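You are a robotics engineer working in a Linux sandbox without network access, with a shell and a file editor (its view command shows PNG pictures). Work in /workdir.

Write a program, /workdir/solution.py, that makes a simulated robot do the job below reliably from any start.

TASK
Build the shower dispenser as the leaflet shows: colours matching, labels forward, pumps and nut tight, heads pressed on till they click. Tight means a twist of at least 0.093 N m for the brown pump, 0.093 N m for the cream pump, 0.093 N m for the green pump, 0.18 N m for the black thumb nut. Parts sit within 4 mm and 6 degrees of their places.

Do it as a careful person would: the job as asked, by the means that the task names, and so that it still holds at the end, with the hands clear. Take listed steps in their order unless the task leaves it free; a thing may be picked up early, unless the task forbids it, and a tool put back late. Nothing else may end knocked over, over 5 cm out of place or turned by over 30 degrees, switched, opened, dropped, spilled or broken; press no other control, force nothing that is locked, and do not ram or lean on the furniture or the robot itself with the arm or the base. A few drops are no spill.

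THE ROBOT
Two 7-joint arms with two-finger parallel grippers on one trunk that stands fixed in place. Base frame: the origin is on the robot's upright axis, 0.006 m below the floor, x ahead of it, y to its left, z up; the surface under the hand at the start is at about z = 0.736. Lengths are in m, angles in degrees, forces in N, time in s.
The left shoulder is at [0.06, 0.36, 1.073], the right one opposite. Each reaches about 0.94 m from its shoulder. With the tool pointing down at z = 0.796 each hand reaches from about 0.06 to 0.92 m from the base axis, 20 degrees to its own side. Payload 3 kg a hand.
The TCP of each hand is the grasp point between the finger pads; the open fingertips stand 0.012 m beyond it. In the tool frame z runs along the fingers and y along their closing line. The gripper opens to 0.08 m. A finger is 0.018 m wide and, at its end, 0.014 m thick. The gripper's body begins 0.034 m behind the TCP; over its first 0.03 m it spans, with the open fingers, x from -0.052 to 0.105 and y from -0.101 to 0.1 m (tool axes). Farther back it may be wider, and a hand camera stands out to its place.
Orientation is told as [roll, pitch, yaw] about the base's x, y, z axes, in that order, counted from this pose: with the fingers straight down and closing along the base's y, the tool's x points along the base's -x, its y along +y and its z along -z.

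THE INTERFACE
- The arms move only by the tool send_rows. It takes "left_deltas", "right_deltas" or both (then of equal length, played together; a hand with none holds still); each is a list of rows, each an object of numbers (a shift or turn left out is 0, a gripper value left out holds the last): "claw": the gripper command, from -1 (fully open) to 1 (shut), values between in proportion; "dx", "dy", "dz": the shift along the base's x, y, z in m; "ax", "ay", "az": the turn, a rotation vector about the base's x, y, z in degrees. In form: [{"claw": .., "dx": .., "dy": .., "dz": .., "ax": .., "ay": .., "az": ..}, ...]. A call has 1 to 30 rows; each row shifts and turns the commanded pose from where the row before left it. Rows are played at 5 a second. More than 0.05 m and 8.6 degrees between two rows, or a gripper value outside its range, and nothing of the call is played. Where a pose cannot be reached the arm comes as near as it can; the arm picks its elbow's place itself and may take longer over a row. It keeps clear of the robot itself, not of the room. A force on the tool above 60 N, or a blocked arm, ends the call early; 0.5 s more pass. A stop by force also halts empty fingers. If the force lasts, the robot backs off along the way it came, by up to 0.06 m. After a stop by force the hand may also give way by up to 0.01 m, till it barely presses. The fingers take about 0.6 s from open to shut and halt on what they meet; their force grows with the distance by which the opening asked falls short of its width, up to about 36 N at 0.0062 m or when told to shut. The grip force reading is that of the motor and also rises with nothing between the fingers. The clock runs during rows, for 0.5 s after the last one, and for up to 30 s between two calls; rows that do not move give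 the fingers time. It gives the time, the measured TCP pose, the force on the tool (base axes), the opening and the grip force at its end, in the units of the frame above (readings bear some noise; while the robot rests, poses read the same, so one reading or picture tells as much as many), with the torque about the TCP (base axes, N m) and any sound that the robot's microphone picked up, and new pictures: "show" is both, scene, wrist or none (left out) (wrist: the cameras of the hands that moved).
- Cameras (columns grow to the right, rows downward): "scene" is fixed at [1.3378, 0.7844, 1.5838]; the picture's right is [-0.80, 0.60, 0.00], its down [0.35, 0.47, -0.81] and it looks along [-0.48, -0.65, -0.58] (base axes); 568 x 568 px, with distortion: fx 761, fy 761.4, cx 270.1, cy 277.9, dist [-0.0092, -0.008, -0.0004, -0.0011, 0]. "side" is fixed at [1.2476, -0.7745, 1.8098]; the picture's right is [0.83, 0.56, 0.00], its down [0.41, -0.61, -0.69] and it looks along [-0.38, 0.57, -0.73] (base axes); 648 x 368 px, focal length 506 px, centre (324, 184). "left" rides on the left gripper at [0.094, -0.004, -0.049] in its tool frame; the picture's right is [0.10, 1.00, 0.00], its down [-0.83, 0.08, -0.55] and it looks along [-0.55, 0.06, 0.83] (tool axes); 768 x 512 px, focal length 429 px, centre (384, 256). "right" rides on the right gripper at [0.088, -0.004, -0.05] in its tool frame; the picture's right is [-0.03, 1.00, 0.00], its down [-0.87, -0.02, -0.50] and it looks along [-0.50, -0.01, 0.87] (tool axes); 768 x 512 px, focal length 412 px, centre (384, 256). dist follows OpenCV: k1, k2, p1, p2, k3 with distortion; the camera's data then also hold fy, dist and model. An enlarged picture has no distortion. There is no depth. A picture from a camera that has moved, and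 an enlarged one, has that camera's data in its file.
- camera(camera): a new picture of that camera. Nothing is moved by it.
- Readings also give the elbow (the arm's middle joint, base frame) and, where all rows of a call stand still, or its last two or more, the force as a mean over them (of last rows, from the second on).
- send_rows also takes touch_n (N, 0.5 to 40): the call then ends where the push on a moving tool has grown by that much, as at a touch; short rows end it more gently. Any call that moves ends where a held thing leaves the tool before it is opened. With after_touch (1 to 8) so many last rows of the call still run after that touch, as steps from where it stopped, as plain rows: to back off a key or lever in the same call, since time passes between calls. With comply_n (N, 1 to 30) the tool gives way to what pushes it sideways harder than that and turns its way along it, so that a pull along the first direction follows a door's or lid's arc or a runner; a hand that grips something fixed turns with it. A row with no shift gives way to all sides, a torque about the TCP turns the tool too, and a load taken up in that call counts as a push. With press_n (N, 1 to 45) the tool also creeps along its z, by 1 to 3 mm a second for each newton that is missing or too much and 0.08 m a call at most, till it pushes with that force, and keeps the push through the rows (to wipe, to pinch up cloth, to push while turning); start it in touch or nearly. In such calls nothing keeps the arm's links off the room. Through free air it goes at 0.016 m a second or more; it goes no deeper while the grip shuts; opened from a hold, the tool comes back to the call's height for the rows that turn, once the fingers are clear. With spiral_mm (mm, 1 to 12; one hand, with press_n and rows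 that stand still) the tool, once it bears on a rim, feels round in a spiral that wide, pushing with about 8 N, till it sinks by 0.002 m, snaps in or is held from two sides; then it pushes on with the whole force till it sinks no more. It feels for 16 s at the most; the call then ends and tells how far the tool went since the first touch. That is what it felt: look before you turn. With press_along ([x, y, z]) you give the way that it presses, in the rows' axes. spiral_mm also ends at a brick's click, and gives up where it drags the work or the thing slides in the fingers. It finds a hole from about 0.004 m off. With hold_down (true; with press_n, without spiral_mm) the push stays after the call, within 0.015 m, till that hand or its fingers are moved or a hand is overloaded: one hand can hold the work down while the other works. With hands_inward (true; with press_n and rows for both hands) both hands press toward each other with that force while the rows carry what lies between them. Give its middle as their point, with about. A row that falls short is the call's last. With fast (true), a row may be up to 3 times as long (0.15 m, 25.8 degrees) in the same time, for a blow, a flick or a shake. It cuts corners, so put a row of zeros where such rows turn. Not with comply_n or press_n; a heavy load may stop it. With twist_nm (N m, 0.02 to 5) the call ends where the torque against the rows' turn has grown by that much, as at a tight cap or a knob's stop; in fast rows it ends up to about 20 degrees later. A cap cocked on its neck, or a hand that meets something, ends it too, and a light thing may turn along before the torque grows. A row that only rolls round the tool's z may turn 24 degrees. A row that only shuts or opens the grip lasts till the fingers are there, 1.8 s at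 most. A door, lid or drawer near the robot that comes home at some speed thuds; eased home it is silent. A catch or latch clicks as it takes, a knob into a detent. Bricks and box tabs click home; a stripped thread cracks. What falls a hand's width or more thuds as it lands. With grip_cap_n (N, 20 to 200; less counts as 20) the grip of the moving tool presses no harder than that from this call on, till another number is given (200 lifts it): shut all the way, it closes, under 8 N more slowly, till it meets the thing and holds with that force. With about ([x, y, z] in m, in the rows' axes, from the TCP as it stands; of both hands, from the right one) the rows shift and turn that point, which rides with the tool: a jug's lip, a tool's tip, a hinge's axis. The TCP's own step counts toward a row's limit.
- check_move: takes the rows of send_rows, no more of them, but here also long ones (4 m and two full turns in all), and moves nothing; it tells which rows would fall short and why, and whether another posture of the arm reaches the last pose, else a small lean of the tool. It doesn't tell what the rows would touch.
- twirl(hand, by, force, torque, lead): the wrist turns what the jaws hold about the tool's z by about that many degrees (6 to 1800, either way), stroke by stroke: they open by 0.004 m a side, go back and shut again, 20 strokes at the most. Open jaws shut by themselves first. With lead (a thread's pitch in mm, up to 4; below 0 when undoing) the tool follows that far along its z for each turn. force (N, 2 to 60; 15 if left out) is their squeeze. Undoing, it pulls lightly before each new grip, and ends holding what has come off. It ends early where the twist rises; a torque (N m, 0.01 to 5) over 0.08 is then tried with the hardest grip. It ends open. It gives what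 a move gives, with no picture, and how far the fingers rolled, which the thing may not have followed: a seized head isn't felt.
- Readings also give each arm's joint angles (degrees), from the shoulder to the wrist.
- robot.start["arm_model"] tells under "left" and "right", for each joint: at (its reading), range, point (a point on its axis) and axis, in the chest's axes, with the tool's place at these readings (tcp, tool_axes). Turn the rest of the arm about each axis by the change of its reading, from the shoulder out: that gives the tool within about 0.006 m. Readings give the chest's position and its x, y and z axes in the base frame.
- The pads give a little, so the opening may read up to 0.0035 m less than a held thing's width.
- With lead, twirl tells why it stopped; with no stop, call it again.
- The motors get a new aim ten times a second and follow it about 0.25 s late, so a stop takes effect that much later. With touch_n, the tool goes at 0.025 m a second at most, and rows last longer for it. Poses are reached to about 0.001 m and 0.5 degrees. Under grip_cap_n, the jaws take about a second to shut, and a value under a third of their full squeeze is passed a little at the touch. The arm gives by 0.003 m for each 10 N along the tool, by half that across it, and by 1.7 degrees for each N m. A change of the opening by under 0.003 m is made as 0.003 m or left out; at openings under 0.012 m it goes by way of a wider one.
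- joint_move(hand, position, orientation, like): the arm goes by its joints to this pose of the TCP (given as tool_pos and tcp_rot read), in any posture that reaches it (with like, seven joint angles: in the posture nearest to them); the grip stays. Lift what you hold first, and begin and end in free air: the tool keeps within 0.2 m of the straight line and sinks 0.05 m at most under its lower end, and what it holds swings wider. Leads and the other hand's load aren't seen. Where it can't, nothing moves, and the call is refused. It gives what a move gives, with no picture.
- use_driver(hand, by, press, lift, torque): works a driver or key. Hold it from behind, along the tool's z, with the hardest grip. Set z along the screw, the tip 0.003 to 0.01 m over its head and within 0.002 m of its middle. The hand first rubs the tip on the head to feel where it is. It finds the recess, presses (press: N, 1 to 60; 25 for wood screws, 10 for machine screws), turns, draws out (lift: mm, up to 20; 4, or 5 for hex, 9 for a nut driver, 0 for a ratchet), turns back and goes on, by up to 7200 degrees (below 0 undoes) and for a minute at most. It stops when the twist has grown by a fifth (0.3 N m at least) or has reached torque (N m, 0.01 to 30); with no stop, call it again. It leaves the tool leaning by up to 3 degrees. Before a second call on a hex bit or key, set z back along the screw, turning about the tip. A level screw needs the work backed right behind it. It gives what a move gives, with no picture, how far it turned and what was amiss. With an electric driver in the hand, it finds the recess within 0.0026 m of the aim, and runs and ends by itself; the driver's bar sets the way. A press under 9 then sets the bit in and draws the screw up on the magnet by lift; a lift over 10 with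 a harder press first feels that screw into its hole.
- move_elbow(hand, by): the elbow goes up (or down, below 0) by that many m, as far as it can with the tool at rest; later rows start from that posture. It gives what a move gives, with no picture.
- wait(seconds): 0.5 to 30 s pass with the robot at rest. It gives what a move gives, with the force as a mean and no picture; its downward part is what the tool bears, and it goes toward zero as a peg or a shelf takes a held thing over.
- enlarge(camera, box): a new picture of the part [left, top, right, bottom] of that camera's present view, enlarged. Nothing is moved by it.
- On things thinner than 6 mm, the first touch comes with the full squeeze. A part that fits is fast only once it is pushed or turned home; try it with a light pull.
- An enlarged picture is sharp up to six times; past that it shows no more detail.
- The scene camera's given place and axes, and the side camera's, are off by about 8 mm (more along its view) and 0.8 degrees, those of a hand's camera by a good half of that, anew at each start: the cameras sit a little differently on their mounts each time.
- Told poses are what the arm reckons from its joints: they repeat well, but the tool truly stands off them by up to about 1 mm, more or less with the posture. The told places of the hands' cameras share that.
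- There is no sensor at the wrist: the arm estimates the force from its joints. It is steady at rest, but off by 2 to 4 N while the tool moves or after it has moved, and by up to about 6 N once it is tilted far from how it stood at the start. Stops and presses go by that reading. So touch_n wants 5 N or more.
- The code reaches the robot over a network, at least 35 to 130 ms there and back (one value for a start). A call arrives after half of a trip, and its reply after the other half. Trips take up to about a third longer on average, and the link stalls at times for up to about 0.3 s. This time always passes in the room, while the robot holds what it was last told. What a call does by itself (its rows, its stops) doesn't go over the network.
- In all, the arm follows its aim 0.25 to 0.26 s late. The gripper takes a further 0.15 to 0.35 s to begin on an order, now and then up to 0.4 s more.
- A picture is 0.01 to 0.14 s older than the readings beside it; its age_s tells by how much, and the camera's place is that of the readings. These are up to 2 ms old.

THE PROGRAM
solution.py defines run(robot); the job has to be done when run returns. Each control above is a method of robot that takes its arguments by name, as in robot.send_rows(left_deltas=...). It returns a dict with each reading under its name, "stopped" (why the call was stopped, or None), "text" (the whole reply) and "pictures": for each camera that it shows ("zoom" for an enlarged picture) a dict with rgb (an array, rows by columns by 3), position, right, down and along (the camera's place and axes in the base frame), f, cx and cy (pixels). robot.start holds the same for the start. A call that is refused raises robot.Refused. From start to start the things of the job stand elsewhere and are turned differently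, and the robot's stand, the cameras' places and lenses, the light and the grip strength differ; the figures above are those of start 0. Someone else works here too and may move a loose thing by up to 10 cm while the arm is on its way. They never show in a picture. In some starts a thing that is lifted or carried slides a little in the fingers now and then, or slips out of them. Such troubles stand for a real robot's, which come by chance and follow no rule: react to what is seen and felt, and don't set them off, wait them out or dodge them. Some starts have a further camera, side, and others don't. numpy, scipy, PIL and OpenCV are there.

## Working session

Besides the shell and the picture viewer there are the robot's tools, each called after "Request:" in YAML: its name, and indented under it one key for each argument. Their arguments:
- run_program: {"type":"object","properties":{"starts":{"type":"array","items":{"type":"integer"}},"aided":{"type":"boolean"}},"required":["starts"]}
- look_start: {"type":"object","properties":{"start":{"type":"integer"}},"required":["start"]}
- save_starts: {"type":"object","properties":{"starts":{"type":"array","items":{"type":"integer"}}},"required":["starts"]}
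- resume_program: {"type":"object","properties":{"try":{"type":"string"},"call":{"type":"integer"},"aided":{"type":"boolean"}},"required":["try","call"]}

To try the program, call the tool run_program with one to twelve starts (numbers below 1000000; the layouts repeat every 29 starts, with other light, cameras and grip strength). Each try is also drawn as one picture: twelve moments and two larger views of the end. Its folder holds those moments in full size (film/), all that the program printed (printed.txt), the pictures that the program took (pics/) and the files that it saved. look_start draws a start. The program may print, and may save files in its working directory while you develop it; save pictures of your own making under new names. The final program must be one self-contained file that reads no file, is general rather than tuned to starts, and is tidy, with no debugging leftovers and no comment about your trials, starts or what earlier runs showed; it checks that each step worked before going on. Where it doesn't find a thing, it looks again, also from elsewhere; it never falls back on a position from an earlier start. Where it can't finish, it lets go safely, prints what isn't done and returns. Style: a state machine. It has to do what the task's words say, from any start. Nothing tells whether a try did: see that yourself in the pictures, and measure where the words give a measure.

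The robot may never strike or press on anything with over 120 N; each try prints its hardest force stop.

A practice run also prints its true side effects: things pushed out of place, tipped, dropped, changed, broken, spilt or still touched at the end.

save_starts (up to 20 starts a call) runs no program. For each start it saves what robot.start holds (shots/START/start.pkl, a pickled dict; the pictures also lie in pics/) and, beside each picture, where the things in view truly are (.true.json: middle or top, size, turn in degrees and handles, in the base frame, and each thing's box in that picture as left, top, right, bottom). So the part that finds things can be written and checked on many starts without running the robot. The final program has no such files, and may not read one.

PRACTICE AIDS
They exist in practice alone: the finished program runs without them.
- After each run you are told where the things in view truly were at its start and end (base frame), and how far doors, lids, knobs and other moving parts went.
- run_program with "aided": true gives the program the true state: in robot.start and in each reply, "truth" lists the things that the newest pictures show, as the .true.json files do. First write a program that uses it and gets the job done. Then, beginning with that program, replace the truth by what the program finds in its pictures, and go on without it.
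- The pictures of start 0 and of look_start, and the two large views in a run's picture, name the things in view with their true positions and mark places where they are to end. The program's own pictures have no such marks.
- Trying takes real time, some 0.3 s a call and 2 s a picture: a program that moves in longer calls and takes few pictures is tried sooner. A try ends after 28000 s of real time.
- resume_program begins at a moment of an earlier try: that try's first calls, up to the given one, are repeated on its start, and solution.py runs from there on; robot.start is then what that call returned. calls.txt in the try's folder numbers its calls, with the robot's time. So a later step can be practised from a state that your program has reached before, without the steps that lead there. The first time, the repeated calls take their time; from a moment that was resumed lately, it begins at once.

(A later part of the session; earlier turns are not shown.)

View /workdir/v/a.png

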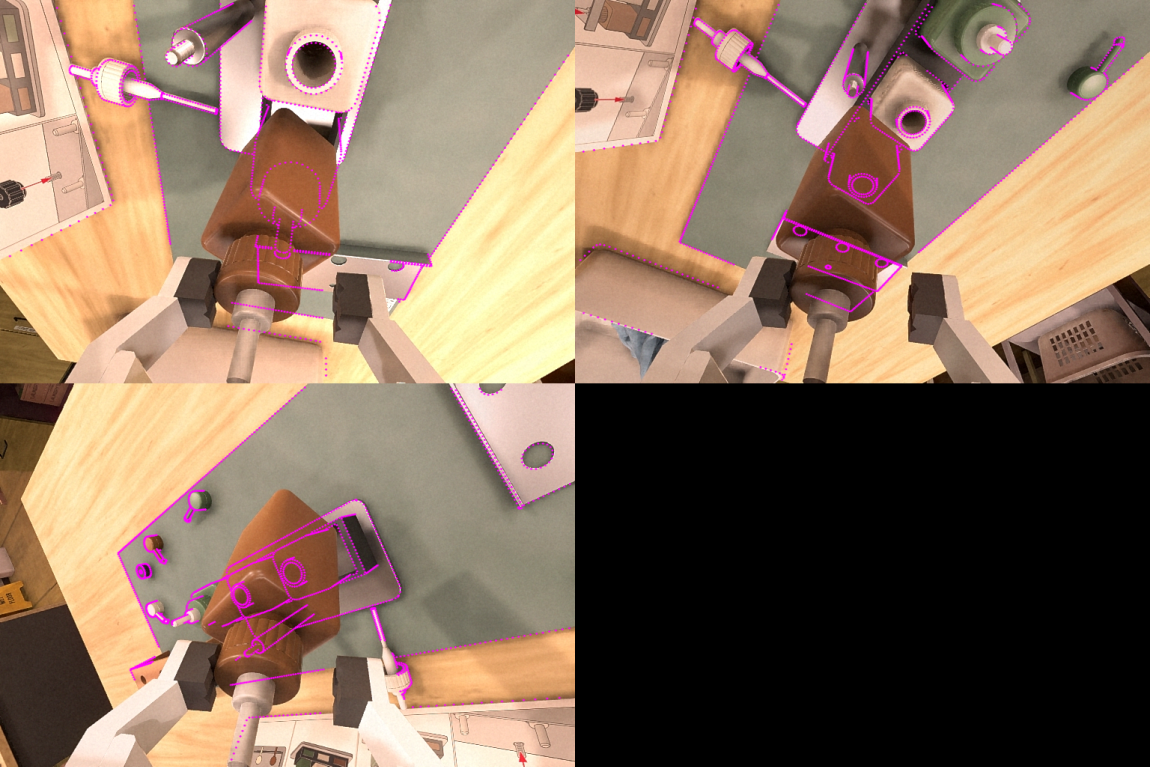

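```bash
cd /workdir; ls; wc -l src/*; cat src/g_job.py
```

```text
LIMIT
cache
dev
pics
runs
shots
solution.py
src
src_old
start0
tools
v
      0 src/__pycache__
    277 src/a_geometry.py
    124 src/b_models.py
    409 src/c_vision.py
    377 src/d_scene.py
    463 src/e_arm.py
    568 src/f_plan.py
    533 src/g_job.py
   2751 total
from f_plan import *
# ---------------------------------------------------------------- looking

# Where a camera stands over the board and the point that it looks at: outward along it, and towards the robot.
BOARD_SIGHTS = [((x, y), (0.9 * x, 0)) for x, y in ((0.36, 0.17), (0.12, 0.17), (0.12, -0.15), (0.36, -0.15))]


class Eyes:
    """Takes the hands' cameras to where they see what is wanted."""

    def __init__(self, scene, hands):
        self.scene, self.hands = scene, hands

    def survey(self, board, sights=BOARD_SIGHTS):
        """Views from high above the board. Each hand takes these sights on its own side."""
        views, offsets = [], box((0, 0.07, 0.14), (0, 0.06, 0.12), [0])
        board = board if board[1, 0] > 0 else board @ turn(Z, 180)
        for hand, mirror in zip(self.hands, ([1, 1, 1], [-1, 1, 1])):
            for eye, target in sights:
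                eyes, target = (offsets + [*eye, 0.42]) * mirror, np.r_[target, 0] * mirror
                tools, costs = hand.aims(apply(board, eyes), apply(board, target))
                costs = costs + 8 * norm(offsets)[:, None] + 0.5 * np.abs(tools[..., :3, 0] @ board[:3, 0])
                choice = hand.choose(tools.reshape(-1, 4, 4), costs.ravel())
                if choice:
                    hand.travel(*choice[1:])
                    views.append(hand.picture())
            hand.park()
        return views

    def look_round(self, board):
        """Views of what stands beyond the board's ends and behind its back."""
        back = np.sign(board[1, 0])
        return self.survey(board, [((0.12, -0.08 * back), (0.08, 0.38 * back)), ((0.5, 0.18), (0.55, 0.05 * back - 0.03))])

    def look_at(self, points, subject=None, count=2, nearest=0.22, facing=None):
        """Views of the points from directions well apart; if normals are given, of a face with one of them."""
        target, others, views = points.mean(0), self.scene.bodies([subject]), []
        bearing, slant, _ = box(ALL_ROUND[::3] + 30 * self.scene.random.random(), (8, 22, 36, 50, 62), [0]).T
        directions = (turn(Z, bearing) @ turn(Y, slant))[:, :3, 2]
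        hidden = [np.any([body.hides(points, target + 0.3 * way, MM) for body in others], axis=0).mean()
                  for way in directions]
        costs, distances = 5 * np.array(hidden) + ((slant - 30) / 45) ** 2, nearest + np.array([0, 0.08, 0.18])
        if facing is not None:
            costs[angle(directions[:, None], facing).min(1) > 60] = np.inf
        for _ in range(count):
            choices = []
            for hand in self.hands:
                tools, leans = hand.aims((target + np.multiply.outer(distances, directions)).reshape(-1, 3), target)
                total = 0.5 * leans + np.add.outer(4 * distances, costs).reshape(-1, 1) + 0.4 * hand.parked
                choice = hand.choose(tools.reshape(-1, 4, 4), total.ravel())
                choices += [(*choice, hand)] if choice else []
            if choices:
                _, posture, tool, hand = min(choices, key=lambda choice: choice[0])
                hand.travel(posture, tool)
                views.append(hand.picture())
                costs += 3 * np.exp(-(angle(directions, views[-1].eye - target) / 40) ** 2)
        return views

    def look_past(self, hand, target, view, count):
        """Views of a point from different sides, past what the hand holds. view is the one from where it is now."""
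        scene, home, views = self.scene, hand.aim, []
        rolls, offsets = np.arange(-120, 121, 30), box(*[np.arange(-2, 3) * 0.05] * 2, (0, 0.03, 0.07))
        tools = (shift(offsets)[:, None] @ about(target, turn(Z, rolls)) @ home).reshape(-1, 4, 4)
        costs = np.add.outer(norm(offsets) / 0.06, np.abs(rolls) / 120).ravel()
        keep = np.all([view.sees(apply(home @ inverse(tools), target - drop * Z), [hand.load], 3 * MM)
                       for drop in (0, 0.01)], axis=0)
        keep = np.flatnonzero(keep)[np.argsort(costs[keep])[:150]]
        postures, able = hand.chain.solve(tools[keep], hand.posture, 25)
        able &= (hand.chain.strain(postures) < 1.2) & (hand.room(postures, scene.obstacles([hand.load])) > 8 * MM)
        tools, costs = tools[keep], np.where(able | (costs[keep] == 0), costs[keep], np.inf)
        eyes = apply(tools @ inverse(home), view.eye)
        others = scene.bodies([hand.load])
        costs[[any(body.hides(target[None], eye)[0] for body in others) for eye in eyes]] = np.inf
        while len(views) < count and np.isfinite(costs).any():
            k = costs.argmin()
            if costs[k] > 0:
                hand.travel(postures[k], tools[k])
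            views.append(hand.picture() if costs[k] > 0 else view)
            costs += 3 * np.cos(np.radians(heading(eyes - target) - heading(eyes[k] - target))) ** 2
            costs[k] = np.inf
        return views

    def gauge(self, hand):
        """Finds how a part sits in the fingers, between which it may slide and pivot. Gives the view that showed it."""
        part, view, axes = hand.load, hand.picture(), hand.pose[:3, :3]
        others, before = self.scene.bodies([part]), hand.pose @ hand.hold
        poses = hand.pose @ turn(Y, np.arange(-30, 31, 3)) @ hand.hold
        slips = box(np.arange(-8, 9), [0], np.arange(-4, 9)) * 1.5 * MM @ axes.T
        scores = likeness(part.shape, poses, slips, [view], others, 1.5 * MM)
        slid = (shift(slips[scores.argmax(1)]) @ poses)[np.argsort(-scores.max(1))[:5]]
        sunk, found = shift(box([0], [0], (-3, -5, -7, -9)) * MM)[:, None] @ poses[9:-9], []
        for part.pose in (*poses[5:-5], *slid, *sunk.reshape(-1, 4, 4)):
            fit(part, [view], (3, 2, 1), others, PINCHED, axes)
            doubt = 0.1 * np.tanh(apart(part.pose, before, 6 * MM, 7))
            found.append((agreement(part, [view], others, 0.7 * MM) - doubt, part.pose))
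        score, part.pose = max(found, key=lambda item: item[0])
        if score > 0.2:
            fit(part, [view], (1, 0.7), others, PINCHED + [0, 0, 0, 0, 0.015, 0], axes)
            hand.sighted(view.eye)
        part.pose = hand.pose @ hand.hold
        return view


# ---------------------------------------------------------------- the job

MOST_SURVEYS, MOST_TRIES, MOST_TROUBLES = 3, 14, 80
# A part has gone into its place once it is less than so many millimetres above its goal.
ENTERED = {"bottle": 18.0, "pump": 2.0, "plate": 3.5, "nut": 10.0, "head": 5.5}
# The pitch (mm) of each thread, the twist (N m) it is given, well over what counts as tight, and where it is gripped.
THREADS = {"pump": (3.0, 0.17, 19.0), "nut": (1.0, 0.3, 14.5)}
HOVER = np.array([0.05 * Z])
# Offsets (tool x, y) at which a part is tried when it does not go in at once.
PECKS = np.vstack([0 * X] + [ring(radius, 0, sides=sides)[np.argsort(np.arange(sides) % (sides // 2), kind="stable")]
                             for radius, sides in ((1.3, 6), (2.5, 12))]) * MM


class Job:
    """The state machine. Each state is a method that does one thing, checks it and gives the next state."""

    def __init__(self, robot):
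        self.robot, self.scene = robot, Scene()
        self.hands = [Hand(robot, name, self.scene) for name in HANDS]
        self.hands[0].other, self.hands[1].other = self.hands[::-1]
        self.eyes = Eyes(self.scene, self.hands)
        self.part = self.move = self.fresh = None
        self.to_shift, self.setbacks = [], []
        self.surveys = self.troubles = 0

    def run(self, state):
        """Goes from state to state. Whatever goes wrong in one, the hands are made safe first."""
        while state:
            try:
                state = state()
            except Exception as trouble:
                print(f"Trouble: {trouble}")
                self.troubles += 1
                state = self.recover if state != self.finish else self.report

    @property
    def due(self):
        """The parts of the leaflet's first step that is not complete."""
        pending = [part for part in self.scene.parts.values() if not part.done]
        return [part for part in pending if STEPS.index(part.kind) == min(STEPS.index(p.kind) for p in pending)]

    # -- finding out what to do

    def survey(self):
        """Finds the board, the holder, what stands round them and the parts."""
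        scene, pictures = self.scene, dict(self.robot.start["pictures"])
        self.surveys += 1
        for hand in self.hands:
            hand.slide(shift(Z * max(1.15 - hand.pose[2, 3], 0)) @ hand.pose, 0.04, claw=-0.25)
        for hand in self.hands:
            hand.park()
        for name in pictures if self.surveys > 1 else ():
            pictures[name] = self.robot.camera(camera=name)["pictures"][name]
        board = find_board([View(picture) for picture in pictures.values()])
        askew = turn(Z, 8 * (self.surveys - 1))
        views = [] if board is None else self.eyes.survey(board @ askew)
        found = views and find_fixture(board, views)
        if not found:
            raise Trouble("the holder and its board were not found")
        views += self.eyes.look_round(found[0].pose @ askew)
        scene.furnish(*found)
        views = [scene.balance(view) for view in views]
        scene.leaflet = find_leaflet(scene.table, views) or scene.leaflet
        scene.basket = find_basket(scene.table, views) or scene.basket
        if not (scene.leaflet and scene.basket) and self.surveys < MOST_SURVEYS:
            scene.fixture = None
            raise Trouble("the leaflet or the basket was not found")
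        for part in scene.parts.values():
            scene.find(part, views)
        scene.read_order(views)
        for part in scene.loose():
            if part.kind == "bottle":
                scene.read_label(part, views)
        self.to_shift = [part for part in scene.loose() if boxed_in(scene, self.hands, part)]
        return self.choose

    def choose(self):
        """Picks the part to deal with next: one that is missing, one that must be shifted, or one that is due."""
        def rank(part):
            return Planner(self.scene, self.hands, part).pick_cost + part.tries // 3 * 4 - 4 * (part is self.part)

        if self.scene.fixture is None:
            return self.survey if self.surveys < MOST_SURVEYS else self.finish
        due = [part for part in self.due if part.tries < MOST_TRIES]
        if not due or self.troubles > MOST_TROUBLES:
            return self.finish
        missing = [part for part in self.scene.parts.values() if part.pose is None and (part in due or not part.sought)]
        self.to_shift = [part for part in self.to_shift if part in self.scene.loose() and part.tries < MOST_TRIES // 2]
        if missing or self.to_shift or len(due) == 1:
            self.part = (missing + self.to_shift + due)[0]
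        else:
            self.part = min(due, key=rank)
        self.part.tries += 1
        if missing:
            return self.search
        return self.plan if self.part is self.fresh else self.inspect

    def search(self):
        """Looks for a missing part, first where it was last and then at whatever has not been seen yet."""
        scene, part, views = self.scene, self.part, []
        cells = apply(scene.table, box(np.arange(-0.48, 0.5, 0.02), np.arange(-0.3, 0.26, 0.02), [0.022]))
        if part.hope is None:
            near = scene.fixture.middle if part.last_seen is None else part.last_seen
            part.hope = 0.05 + np.exp(-(norm((cells - near)[:, :2]) / 0.12) ** 2)
            part.hope *= scene.clearance(cells[:, None]) > 4 * MM
        hope, neighbours = part.hope, norm(cells[:, None] - cells) < 0.07
        for _ in range(8):
            patch = neighbours[(neighbours @ hope).argmax()]
            patch = cells[patch & (hope > 0.3 * hope[patch].max())]
            views = views[-2:] + self.eyes.look_at(patch, nearest=0.3)
            part.sought = not (views and scene.find(part, views))
            if not part.sought:
                return self.inspect
            for view in views[-2:]:
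                hope[view.sees(cells, scene.bodies()) & (norm(cells - view.eye) < 0.45)] *= 0.2
            hope[norm(cells - patch.mean(0)) < 0.07] *= 0.3
        part.tries += 3
        raise Trouble(f"the {part.name} was not found")

    def inspect(self):
        """Looks at the part from close by, and at whatever lies round it."""
        scene, part = self.scene, self.part
        points, before = apply(part.pose, part.shape.skin[::len(part.shape.skin) // 40]), part.centre
        views = self.eyes.look_at(points[scene.clearance(points[:, None], [part]) > -MM], part)
        if not views:
            raise Trouble(f"the {part.name} cannot be looked at")
        scene.review(views, part)
        if not scene.find(part, views) or norm(part.centre - before) > 0.05:
            return self.choose
        for _ in range(3 if part.kind == "bottle" else 0):
            doubtful = scene.read_label(part, views)
            if len(doubtful):
                views += self.eyes.look_at(apply(part.pose, ring(BOTTLE_HALF, LABEL_ROWS[0], sides=4) * scene.unit), part, 1,
                                           facing=doubtful)
        self.fresh, part.hope = part, None
        return self.judge

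    def judge(self):
        """Decides from what was seen whether the part is home, needs fastening or has to be taken up."""
        part = self.part
        beside, above, turned = self.scene.misfit(part)
        if part in self.due and part.faced and beside < 4.5 and turned < 20:
            home = above < 3 and turned < 5
            if home and (part.fastened or part.kind in ("bottle", "plate")):
                part.done = True
            elif part.kind in THREADS and above < 12.5 and turned < 10 and part.tries < MOST_TRIES:
                part.tries += 1
                return self.screw
        if part in self.to_shift and part.handled and not boxed_in(self.scene, self.hands, part):
            self.to_shift.remove(part)
        return self.choose if part.handled else self.plan

    def plan(self):
        """Works out how to bring the part nearer to its seat."""
        part, self.fresh = self.part, None
        planner = Planner(self.scene, self.hands, part)
        part.pose = planner.place
        other = None if planner.picks else hindrance(self.scene, self.hands, part)
        if other and other.tries < MOST_TRIES // 2:
            self.to_shift.insert(0, other)
            return self.choose
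        barred = [purpose for purpose in self.setbacks if planner.holder and self.setbacks.count(purpose) > 1]
        self.move = planner.best(barred if part in self.due and part.faced else barred + ["seat"])
        if not planner.holder:
            return self.approach if self.move else self.contrive
        if not self.move:
            raise Trouble(f"there is no clear way to set the {part.name} down")
        return self.carry

    def contrive(self):
        """Works out how to get at a part that no plain move reaches."""
        coaxer = Coaxer(self.scene, self.hands, self.part)
        self.move = coaxer.to_room()
        if not self.move or self.part.tries > MOST_TRIES // 3:
            found = easing(self.scene, self.hands, self.part)
            if found:
                self.scene.eased.append(found[0])
                self.move = found[1]
                return self.ease
        self.move = self.move or coaxer.graze() or coaxer.nudge()
        if not self.move:
            self.part.tries += 2
            self.scene.mishaps.clear()
            self.to_shift = [part for part in self.to_shift if part is not self.part]
            raise Trouble(f"there is no clear way to move the {self.part.name}")
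        return self.approach

    def ease(self):
        """Slides the leaflet or the board a little with the fingertips, and sees where everything is then."""
        scene, move, hand, body = self.scene, self.move, self.move.hand, self.scene.eased[-1]
        hand.jaws(move.opening)
        hand.travel(move.pick_posture, shift(move.way_in[-1]) @ move.entry)
        if hand.enter(move.entry):
            hand.slide(shift(move.way_out[-1]) @ move.entry, 0.004, touch_n=25)
            short = norm(move.way_out[-1] - difference(move.entry, hand.pose)[:3])
            body.move(max(1 - short / EASING, 0) * difference(body.pose, move.goal), scene.riders(body))
        hand.withdraw(np.vstack([0 * Z, move.way_in]) - 8 * MM * unit(move.way_out[-1]))
        views = self.eyes.survey(scene.fixture.pose @ shift(np.mean(BOARD_Y) * scene.unit * Y))
        views += self.eyes.look_round(scene.fixture.pose)
        scene.track(views)
        scene.leaflet = find_leaflet(scene.table, views) or scene.leaflet
        for part in scene.loose():
            scene.find(part, views)
        return self.choose

    # -- taking a part

    def approach(self):
        """Brings the open fingers near the part and makes sure that it is still there."""
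        scene, part, move, hand = self.scene, self.part, self.move, self.move.hand
        if hand.width > move.opening + 3 * MM:
            hand.jaws(move.opening)
        hand.travel(move.pick_posture, shift(move.way_in[-1]) @ part.pose @ move.entry)
        hand.jaws(move.opening)
        view, others = hand.picture(), scene.bodies([part])
        if view.sees(apply(part.pose, part.shape.rough_skin), others).mean() > (0.15 if part.kind == "plate" else 0.4):
            fit(part, [view], (4, 2.5, 1.5, 1), others, NUDGED)
            gone = scene.credit(part, [view]) < 0.55 * part.clarity and agreement(part, [view], others) < 0.55
            if gone and not scene.dread(hand.pose) > 0.5:
                scene.mishaps.append(hand.pose)
                raise Trouble(f"the {part.name} is not where it was")
        return self.grasp if move.grip else self.shove

    def shove(self):
        """Slides a part that cannot be lifted along the board, between the fingers or ahead of them."""
        part, move, hand = self.part, self.move, self.move.hand
        tool, part.handled = part.pose @ move.entry, True
        self.scene.mishaps.append(tool)
        if not hand.enter(tool):
            raise Trouble(f"the hand met something on its way to the {part.name}")
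        if move.purpose == "shove":
            hand.jaws(0)
        raised, end = shift(move.way_out) @ tool
        if hand.slide(raised, touch_n=15):
            hand.slide(end, 0.005, touch_n=8)
        part.pose = shift(difference(end, hand.aim)[:3]) @ move.goal
        if move.purpose == "shove":
            hand.jaws(0.018)
        hand.withdraw(np.vstack([0 * Z, move.way_in]) - 3 * MM * unit(move.way_out[-1]))
        return self.inspect

    def grasp(self):
        """Closes the fingers on the part and lifts it clear."""
        part, move, hand = self.part, self.move, self.move.hand
        tool, hover, part.handled, part.fastened = part.pose @ move.entry, hand.aim, True, False
        if hand.enter(tool):
            hand.jaws(0)
            may_swivel = part.kind == "head" and move.grip.costs >= 2
            if max(move.grip.widths - (15 if may_swivel else 6) * MM, EMPTY) < hand.width < move.grip.widths + 3 * MM:
                short = (inverse(hand.pose) @ tool)[:3, 3] * [1, 0, 1]
                hand.take(part, move.grip, shift(short) @ inverse(move.grip.poses))
                self.setbacks = []
                if hand.withdraw(move.way_out):
                    return self.gauge
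                hand.slide(tool, touch_n=15)
            hand.let_go(move.opening)
        hand.haven = hover
        self.scene.mishaps.append(tool)
        raise Trouble(f"the fingers did not get the {part.name}")

    def gauge(self):
        """Sees how the part sits in the fingers, and plans anew if that is not as meant."""
        hand = self.move.hand
        self.eyes.gauge(hand)
        as_meant = apart(inverse(hand.hold), self.move.grip.poses, 4 * MM, 8) < 1
        return self.carry if as_meant and not self.setbacks else self.plan

    # -- setting it down

    def carry(self):
        """Takes the part to just above where it is to go."""
        move, hand = self.move, self.move.hand
        hand.travel(move.place_posture, shift(move.way_down[-1]) @ move.goal @ inverse(hand.hold))
        return self.aim

    def aim(self):
        """Looks once more at the part in the fingers, and at the thing that it is to go into or onto."""
        scene, part, move, hand = self.scene, self.part, self.move, self.move.hand
        view, posture = self.eyes.gauge(hand), hand.posture
        if apart(inverse(hand.hold), move.grip.poses, 6 * MM, 12) > 1:
            raise Trouble(f"the {part.name} has slid in the fingers")
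        if move.purpose != "seat":
            on_board = inverse(scene.fixture.pose) @ move.goal
            scene.track([view])
            move.goal = scene.fixture.pose @ on_board
            return self.insert if move.purpose == "rack" else self.set_down
        seat, views = scene.seat(part), [view]
        if part.kind != "bottle":
            views = self.eyes.look_past(hand, scene.opening(part), view, 1 if part.kind == "pump" else 2)
        for other in views:
            other.blinds.append(Body(part.shape, other.tool @ hand.hold))
        move.goal = scene.sight_seat(part, views) @ inverse(seat) @ move.goal
        if any(other is not view for other in views):
            hand.travel(posture, shift(move.way_down[-1]) @ move.goal @ inverse(hand.hold))
            self.eyes.gauge(hand)
        return self.insert

    def set_down(self):
        """Lowers the part onto a free spot."""
        move, hand = self.move, self.move.hand
        tool = move.goal @ inverse(hand.hold)
        hand.slide(shift(move.way_down[-1]) @ tool)
        hand.slide(shift(-MM * Z) @ tool, 0.004, touch_n=6)
        if hand.pose[2, 3] > tool[2, 3] + 7 * MM:
            self.scene.mishaps.append(tool)
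            raise Trouble(f"the {self.part.name} met something on its way down")
        return self.release

    def insert(self):
        """Lowers the part into its seat or the rack; where it does not go in, feels round for the opening."""
        scene, part, move, hand = self.scene, self.part, self.move, self.move.hand
        tool = move.goal @ inverse(hand.hold)
        height = move.way_down[-1, 2]
        for offset in apply(turn(Z, heading(np.cross(tool[:3, 1], Z))), PECKS if self.setbacks else PECKS[:7]):
            hand.slide(shift(offset + height * Z) @ tool)
            hand.slide(shift(offset - 4 * MM * Z) @ tool, 0.003, touch_n=6)
            if hand.pose[2, 3] - tool[2, 3] < ENTERED[part.kind] * scene.unit:
                return self.press if part.kind == "head" else self.release
            hand.slide(shift(3 * MM * Z) @ hand.aim)
            height = hand.aim[2, 3] - tool[2, 3]
        scene.mishaps.append(tool)
        raise Trouble(f"the {part.name} does not go into its place")

    def press(self):
        """Pushes the head that the fingers hold onto its stem."""
        self.part.fastened = self.move.hand.press_down()
        return self.release

    def release(self):
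        """Opens the fingers and draws them back."""
        part, move, hand = self.part, self.move, self.move.hand
        hand.let_go(move.grip.widths + 8 * MM)
        if not hand.withdraw(move.way_back):
            raise Trouble(f"the hand was held back on its way from the {part.name}")
        if move.purpose != "seat" or part.fastened:
            return self.inspect
        return {"pump": self.screw, "nut": self.screw, "head": self.push}.get(part.kind, self.inspect)

    # -- fastening it

    def hover(self, point, opening):
        """Brings a hand upright over a point of the part. Gives the hand, and its pose for where the point is seen."""
        scene, part, choices = self.scene, self.part, []
        tools = shift(point) @ turn(Z, ALL_ROUND) @ pose(TOOL_DOWN)
        for hand in self.hands:
            postures, costs = hand.reach_along(tools, [HOVER], scene.obstacles([part]))
            costs += np.abs(postures[:, 6] - (hand.chain.low + hand.chain.high)[6] / 2) + 0.4 * hand.parked
            choices.append((costs.min(), hand, postures[costs.argmin()], tools[costs.argmin()]))
        cost, hand, posture, tool = min(choices, key=lambda choice: choice[0])
        if cost == np.inf:
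            raise Trouble(f"no hand reaches the {part.name} from above")
        hand.travel(posture, shift(HOVER[0]) @ tool)
        hand.jaws(opening)
        before = part.centre
        fit(part, [hand.picture()], (4, 2.5, 1.5, 1), scene.bodies([part]), SHIFTED)
        return hand, shift(part.centre - before) @ tool

    def push(self):
        """Pushes a head that has not clicked yet with the shut fingertips."""
        hand, tool = self.hover(self.part.pose[:3, 3] + (HEAD * self.scene.unit + 0.016) * Z, 0)
        hand.clicked = False
        self.part.fastened = hand.enter(tool) and hand.press_down()
        hand.withdraw(HOVER)
        return self.inspect

    def screw(self):
        """Runs a pump or the nut down its thread from above, and twists it tight."""
        scene, part = self.scene, self.part
        lead, torque, height = THREADS[part.kind]
        opening, above = np.ptp(part.shape.solids[0][:, 0]) + 0.012, max(scene.misfit(part)[1], 0) * scene.unit
        hand, tool = self.hover(part.pose[:3, 3] + height * scene.unit * Z, opening)
        if not hand.enter(tool):
            raise Trouble(f"the fingers met something on their way to the {part.name}")
        left, part.fastened = 360 * (above + 2 * MM) / (lead * MM) + 180, False
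        while left > 30 and not part.fastened:
            left -= max(hand.twirl(min(left, 1800), lead), 90)
            if "twist" in hand.stopped:
                hand.slide(pose(tool[:3, :3], hand.aim[:3, 3]))
                part.fastened = hand.wring(torque, opening)
            elif hand.stopped:
                break
        part.pose = shift(part.pose[:3, 3] - np.clip(tool[2, 3] - hand.pose[2, 3], 0, above) * Z)
        hand.jaws(opening)
        hand.withdraw(HOVER)
        return self.inspect

    # -- when things go wrong, and the end

    def recover(self):
        """Takes the hands back to free air after a step has failed."""
        self.fresh = None
        for hand in self.hands:
            haven, hand.haven = hand.haven, None
            if haven is not None and apart(hand.pose, haven, 3 * MM, 3) > 1:
                hand.slide(haven, touch_n=20)
        if any(hand.load for hand in self.hands):
            self.setbacks.append(self.move and self.move.purpose)
            return self.gauge if self.move and len(self.setbacks) < 7 else self.put_down
        return self.choose

    def put_down(self):
        """Lowers what the hand holds till it rests, and lets go."""
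        hand = next(hand for hand in self.hands if hand.load)
        hand.haven = hand.aim
        try:
            hand.slide(shift(-Z * self.scene.lift(hand.load)) @ hand.aim, 0.004, touch_n=6)
        finally:
            hand.let_go(hand.width + 0.01)
        return self.recover

    def finish(self):
        """Takes both hands clear of the work."""
        for hand in self.hands:
            hand.park()
        return self.report

    def report(self):
        """Tells what is left undone."""
        pending = [part.name for part in self.scene.parts.values() if not part.done]
        if not self.scene.parts:
            print("Nothing is done: the holder was not found.")
        elif pending:
            print("Not done:", ", ".join(pending))
        else:
            print("The dispenser is built.")


def run(robot):
    job = Job(robot)
    job.run(job.survey)wc: src/__pycache__: Is a directory
```

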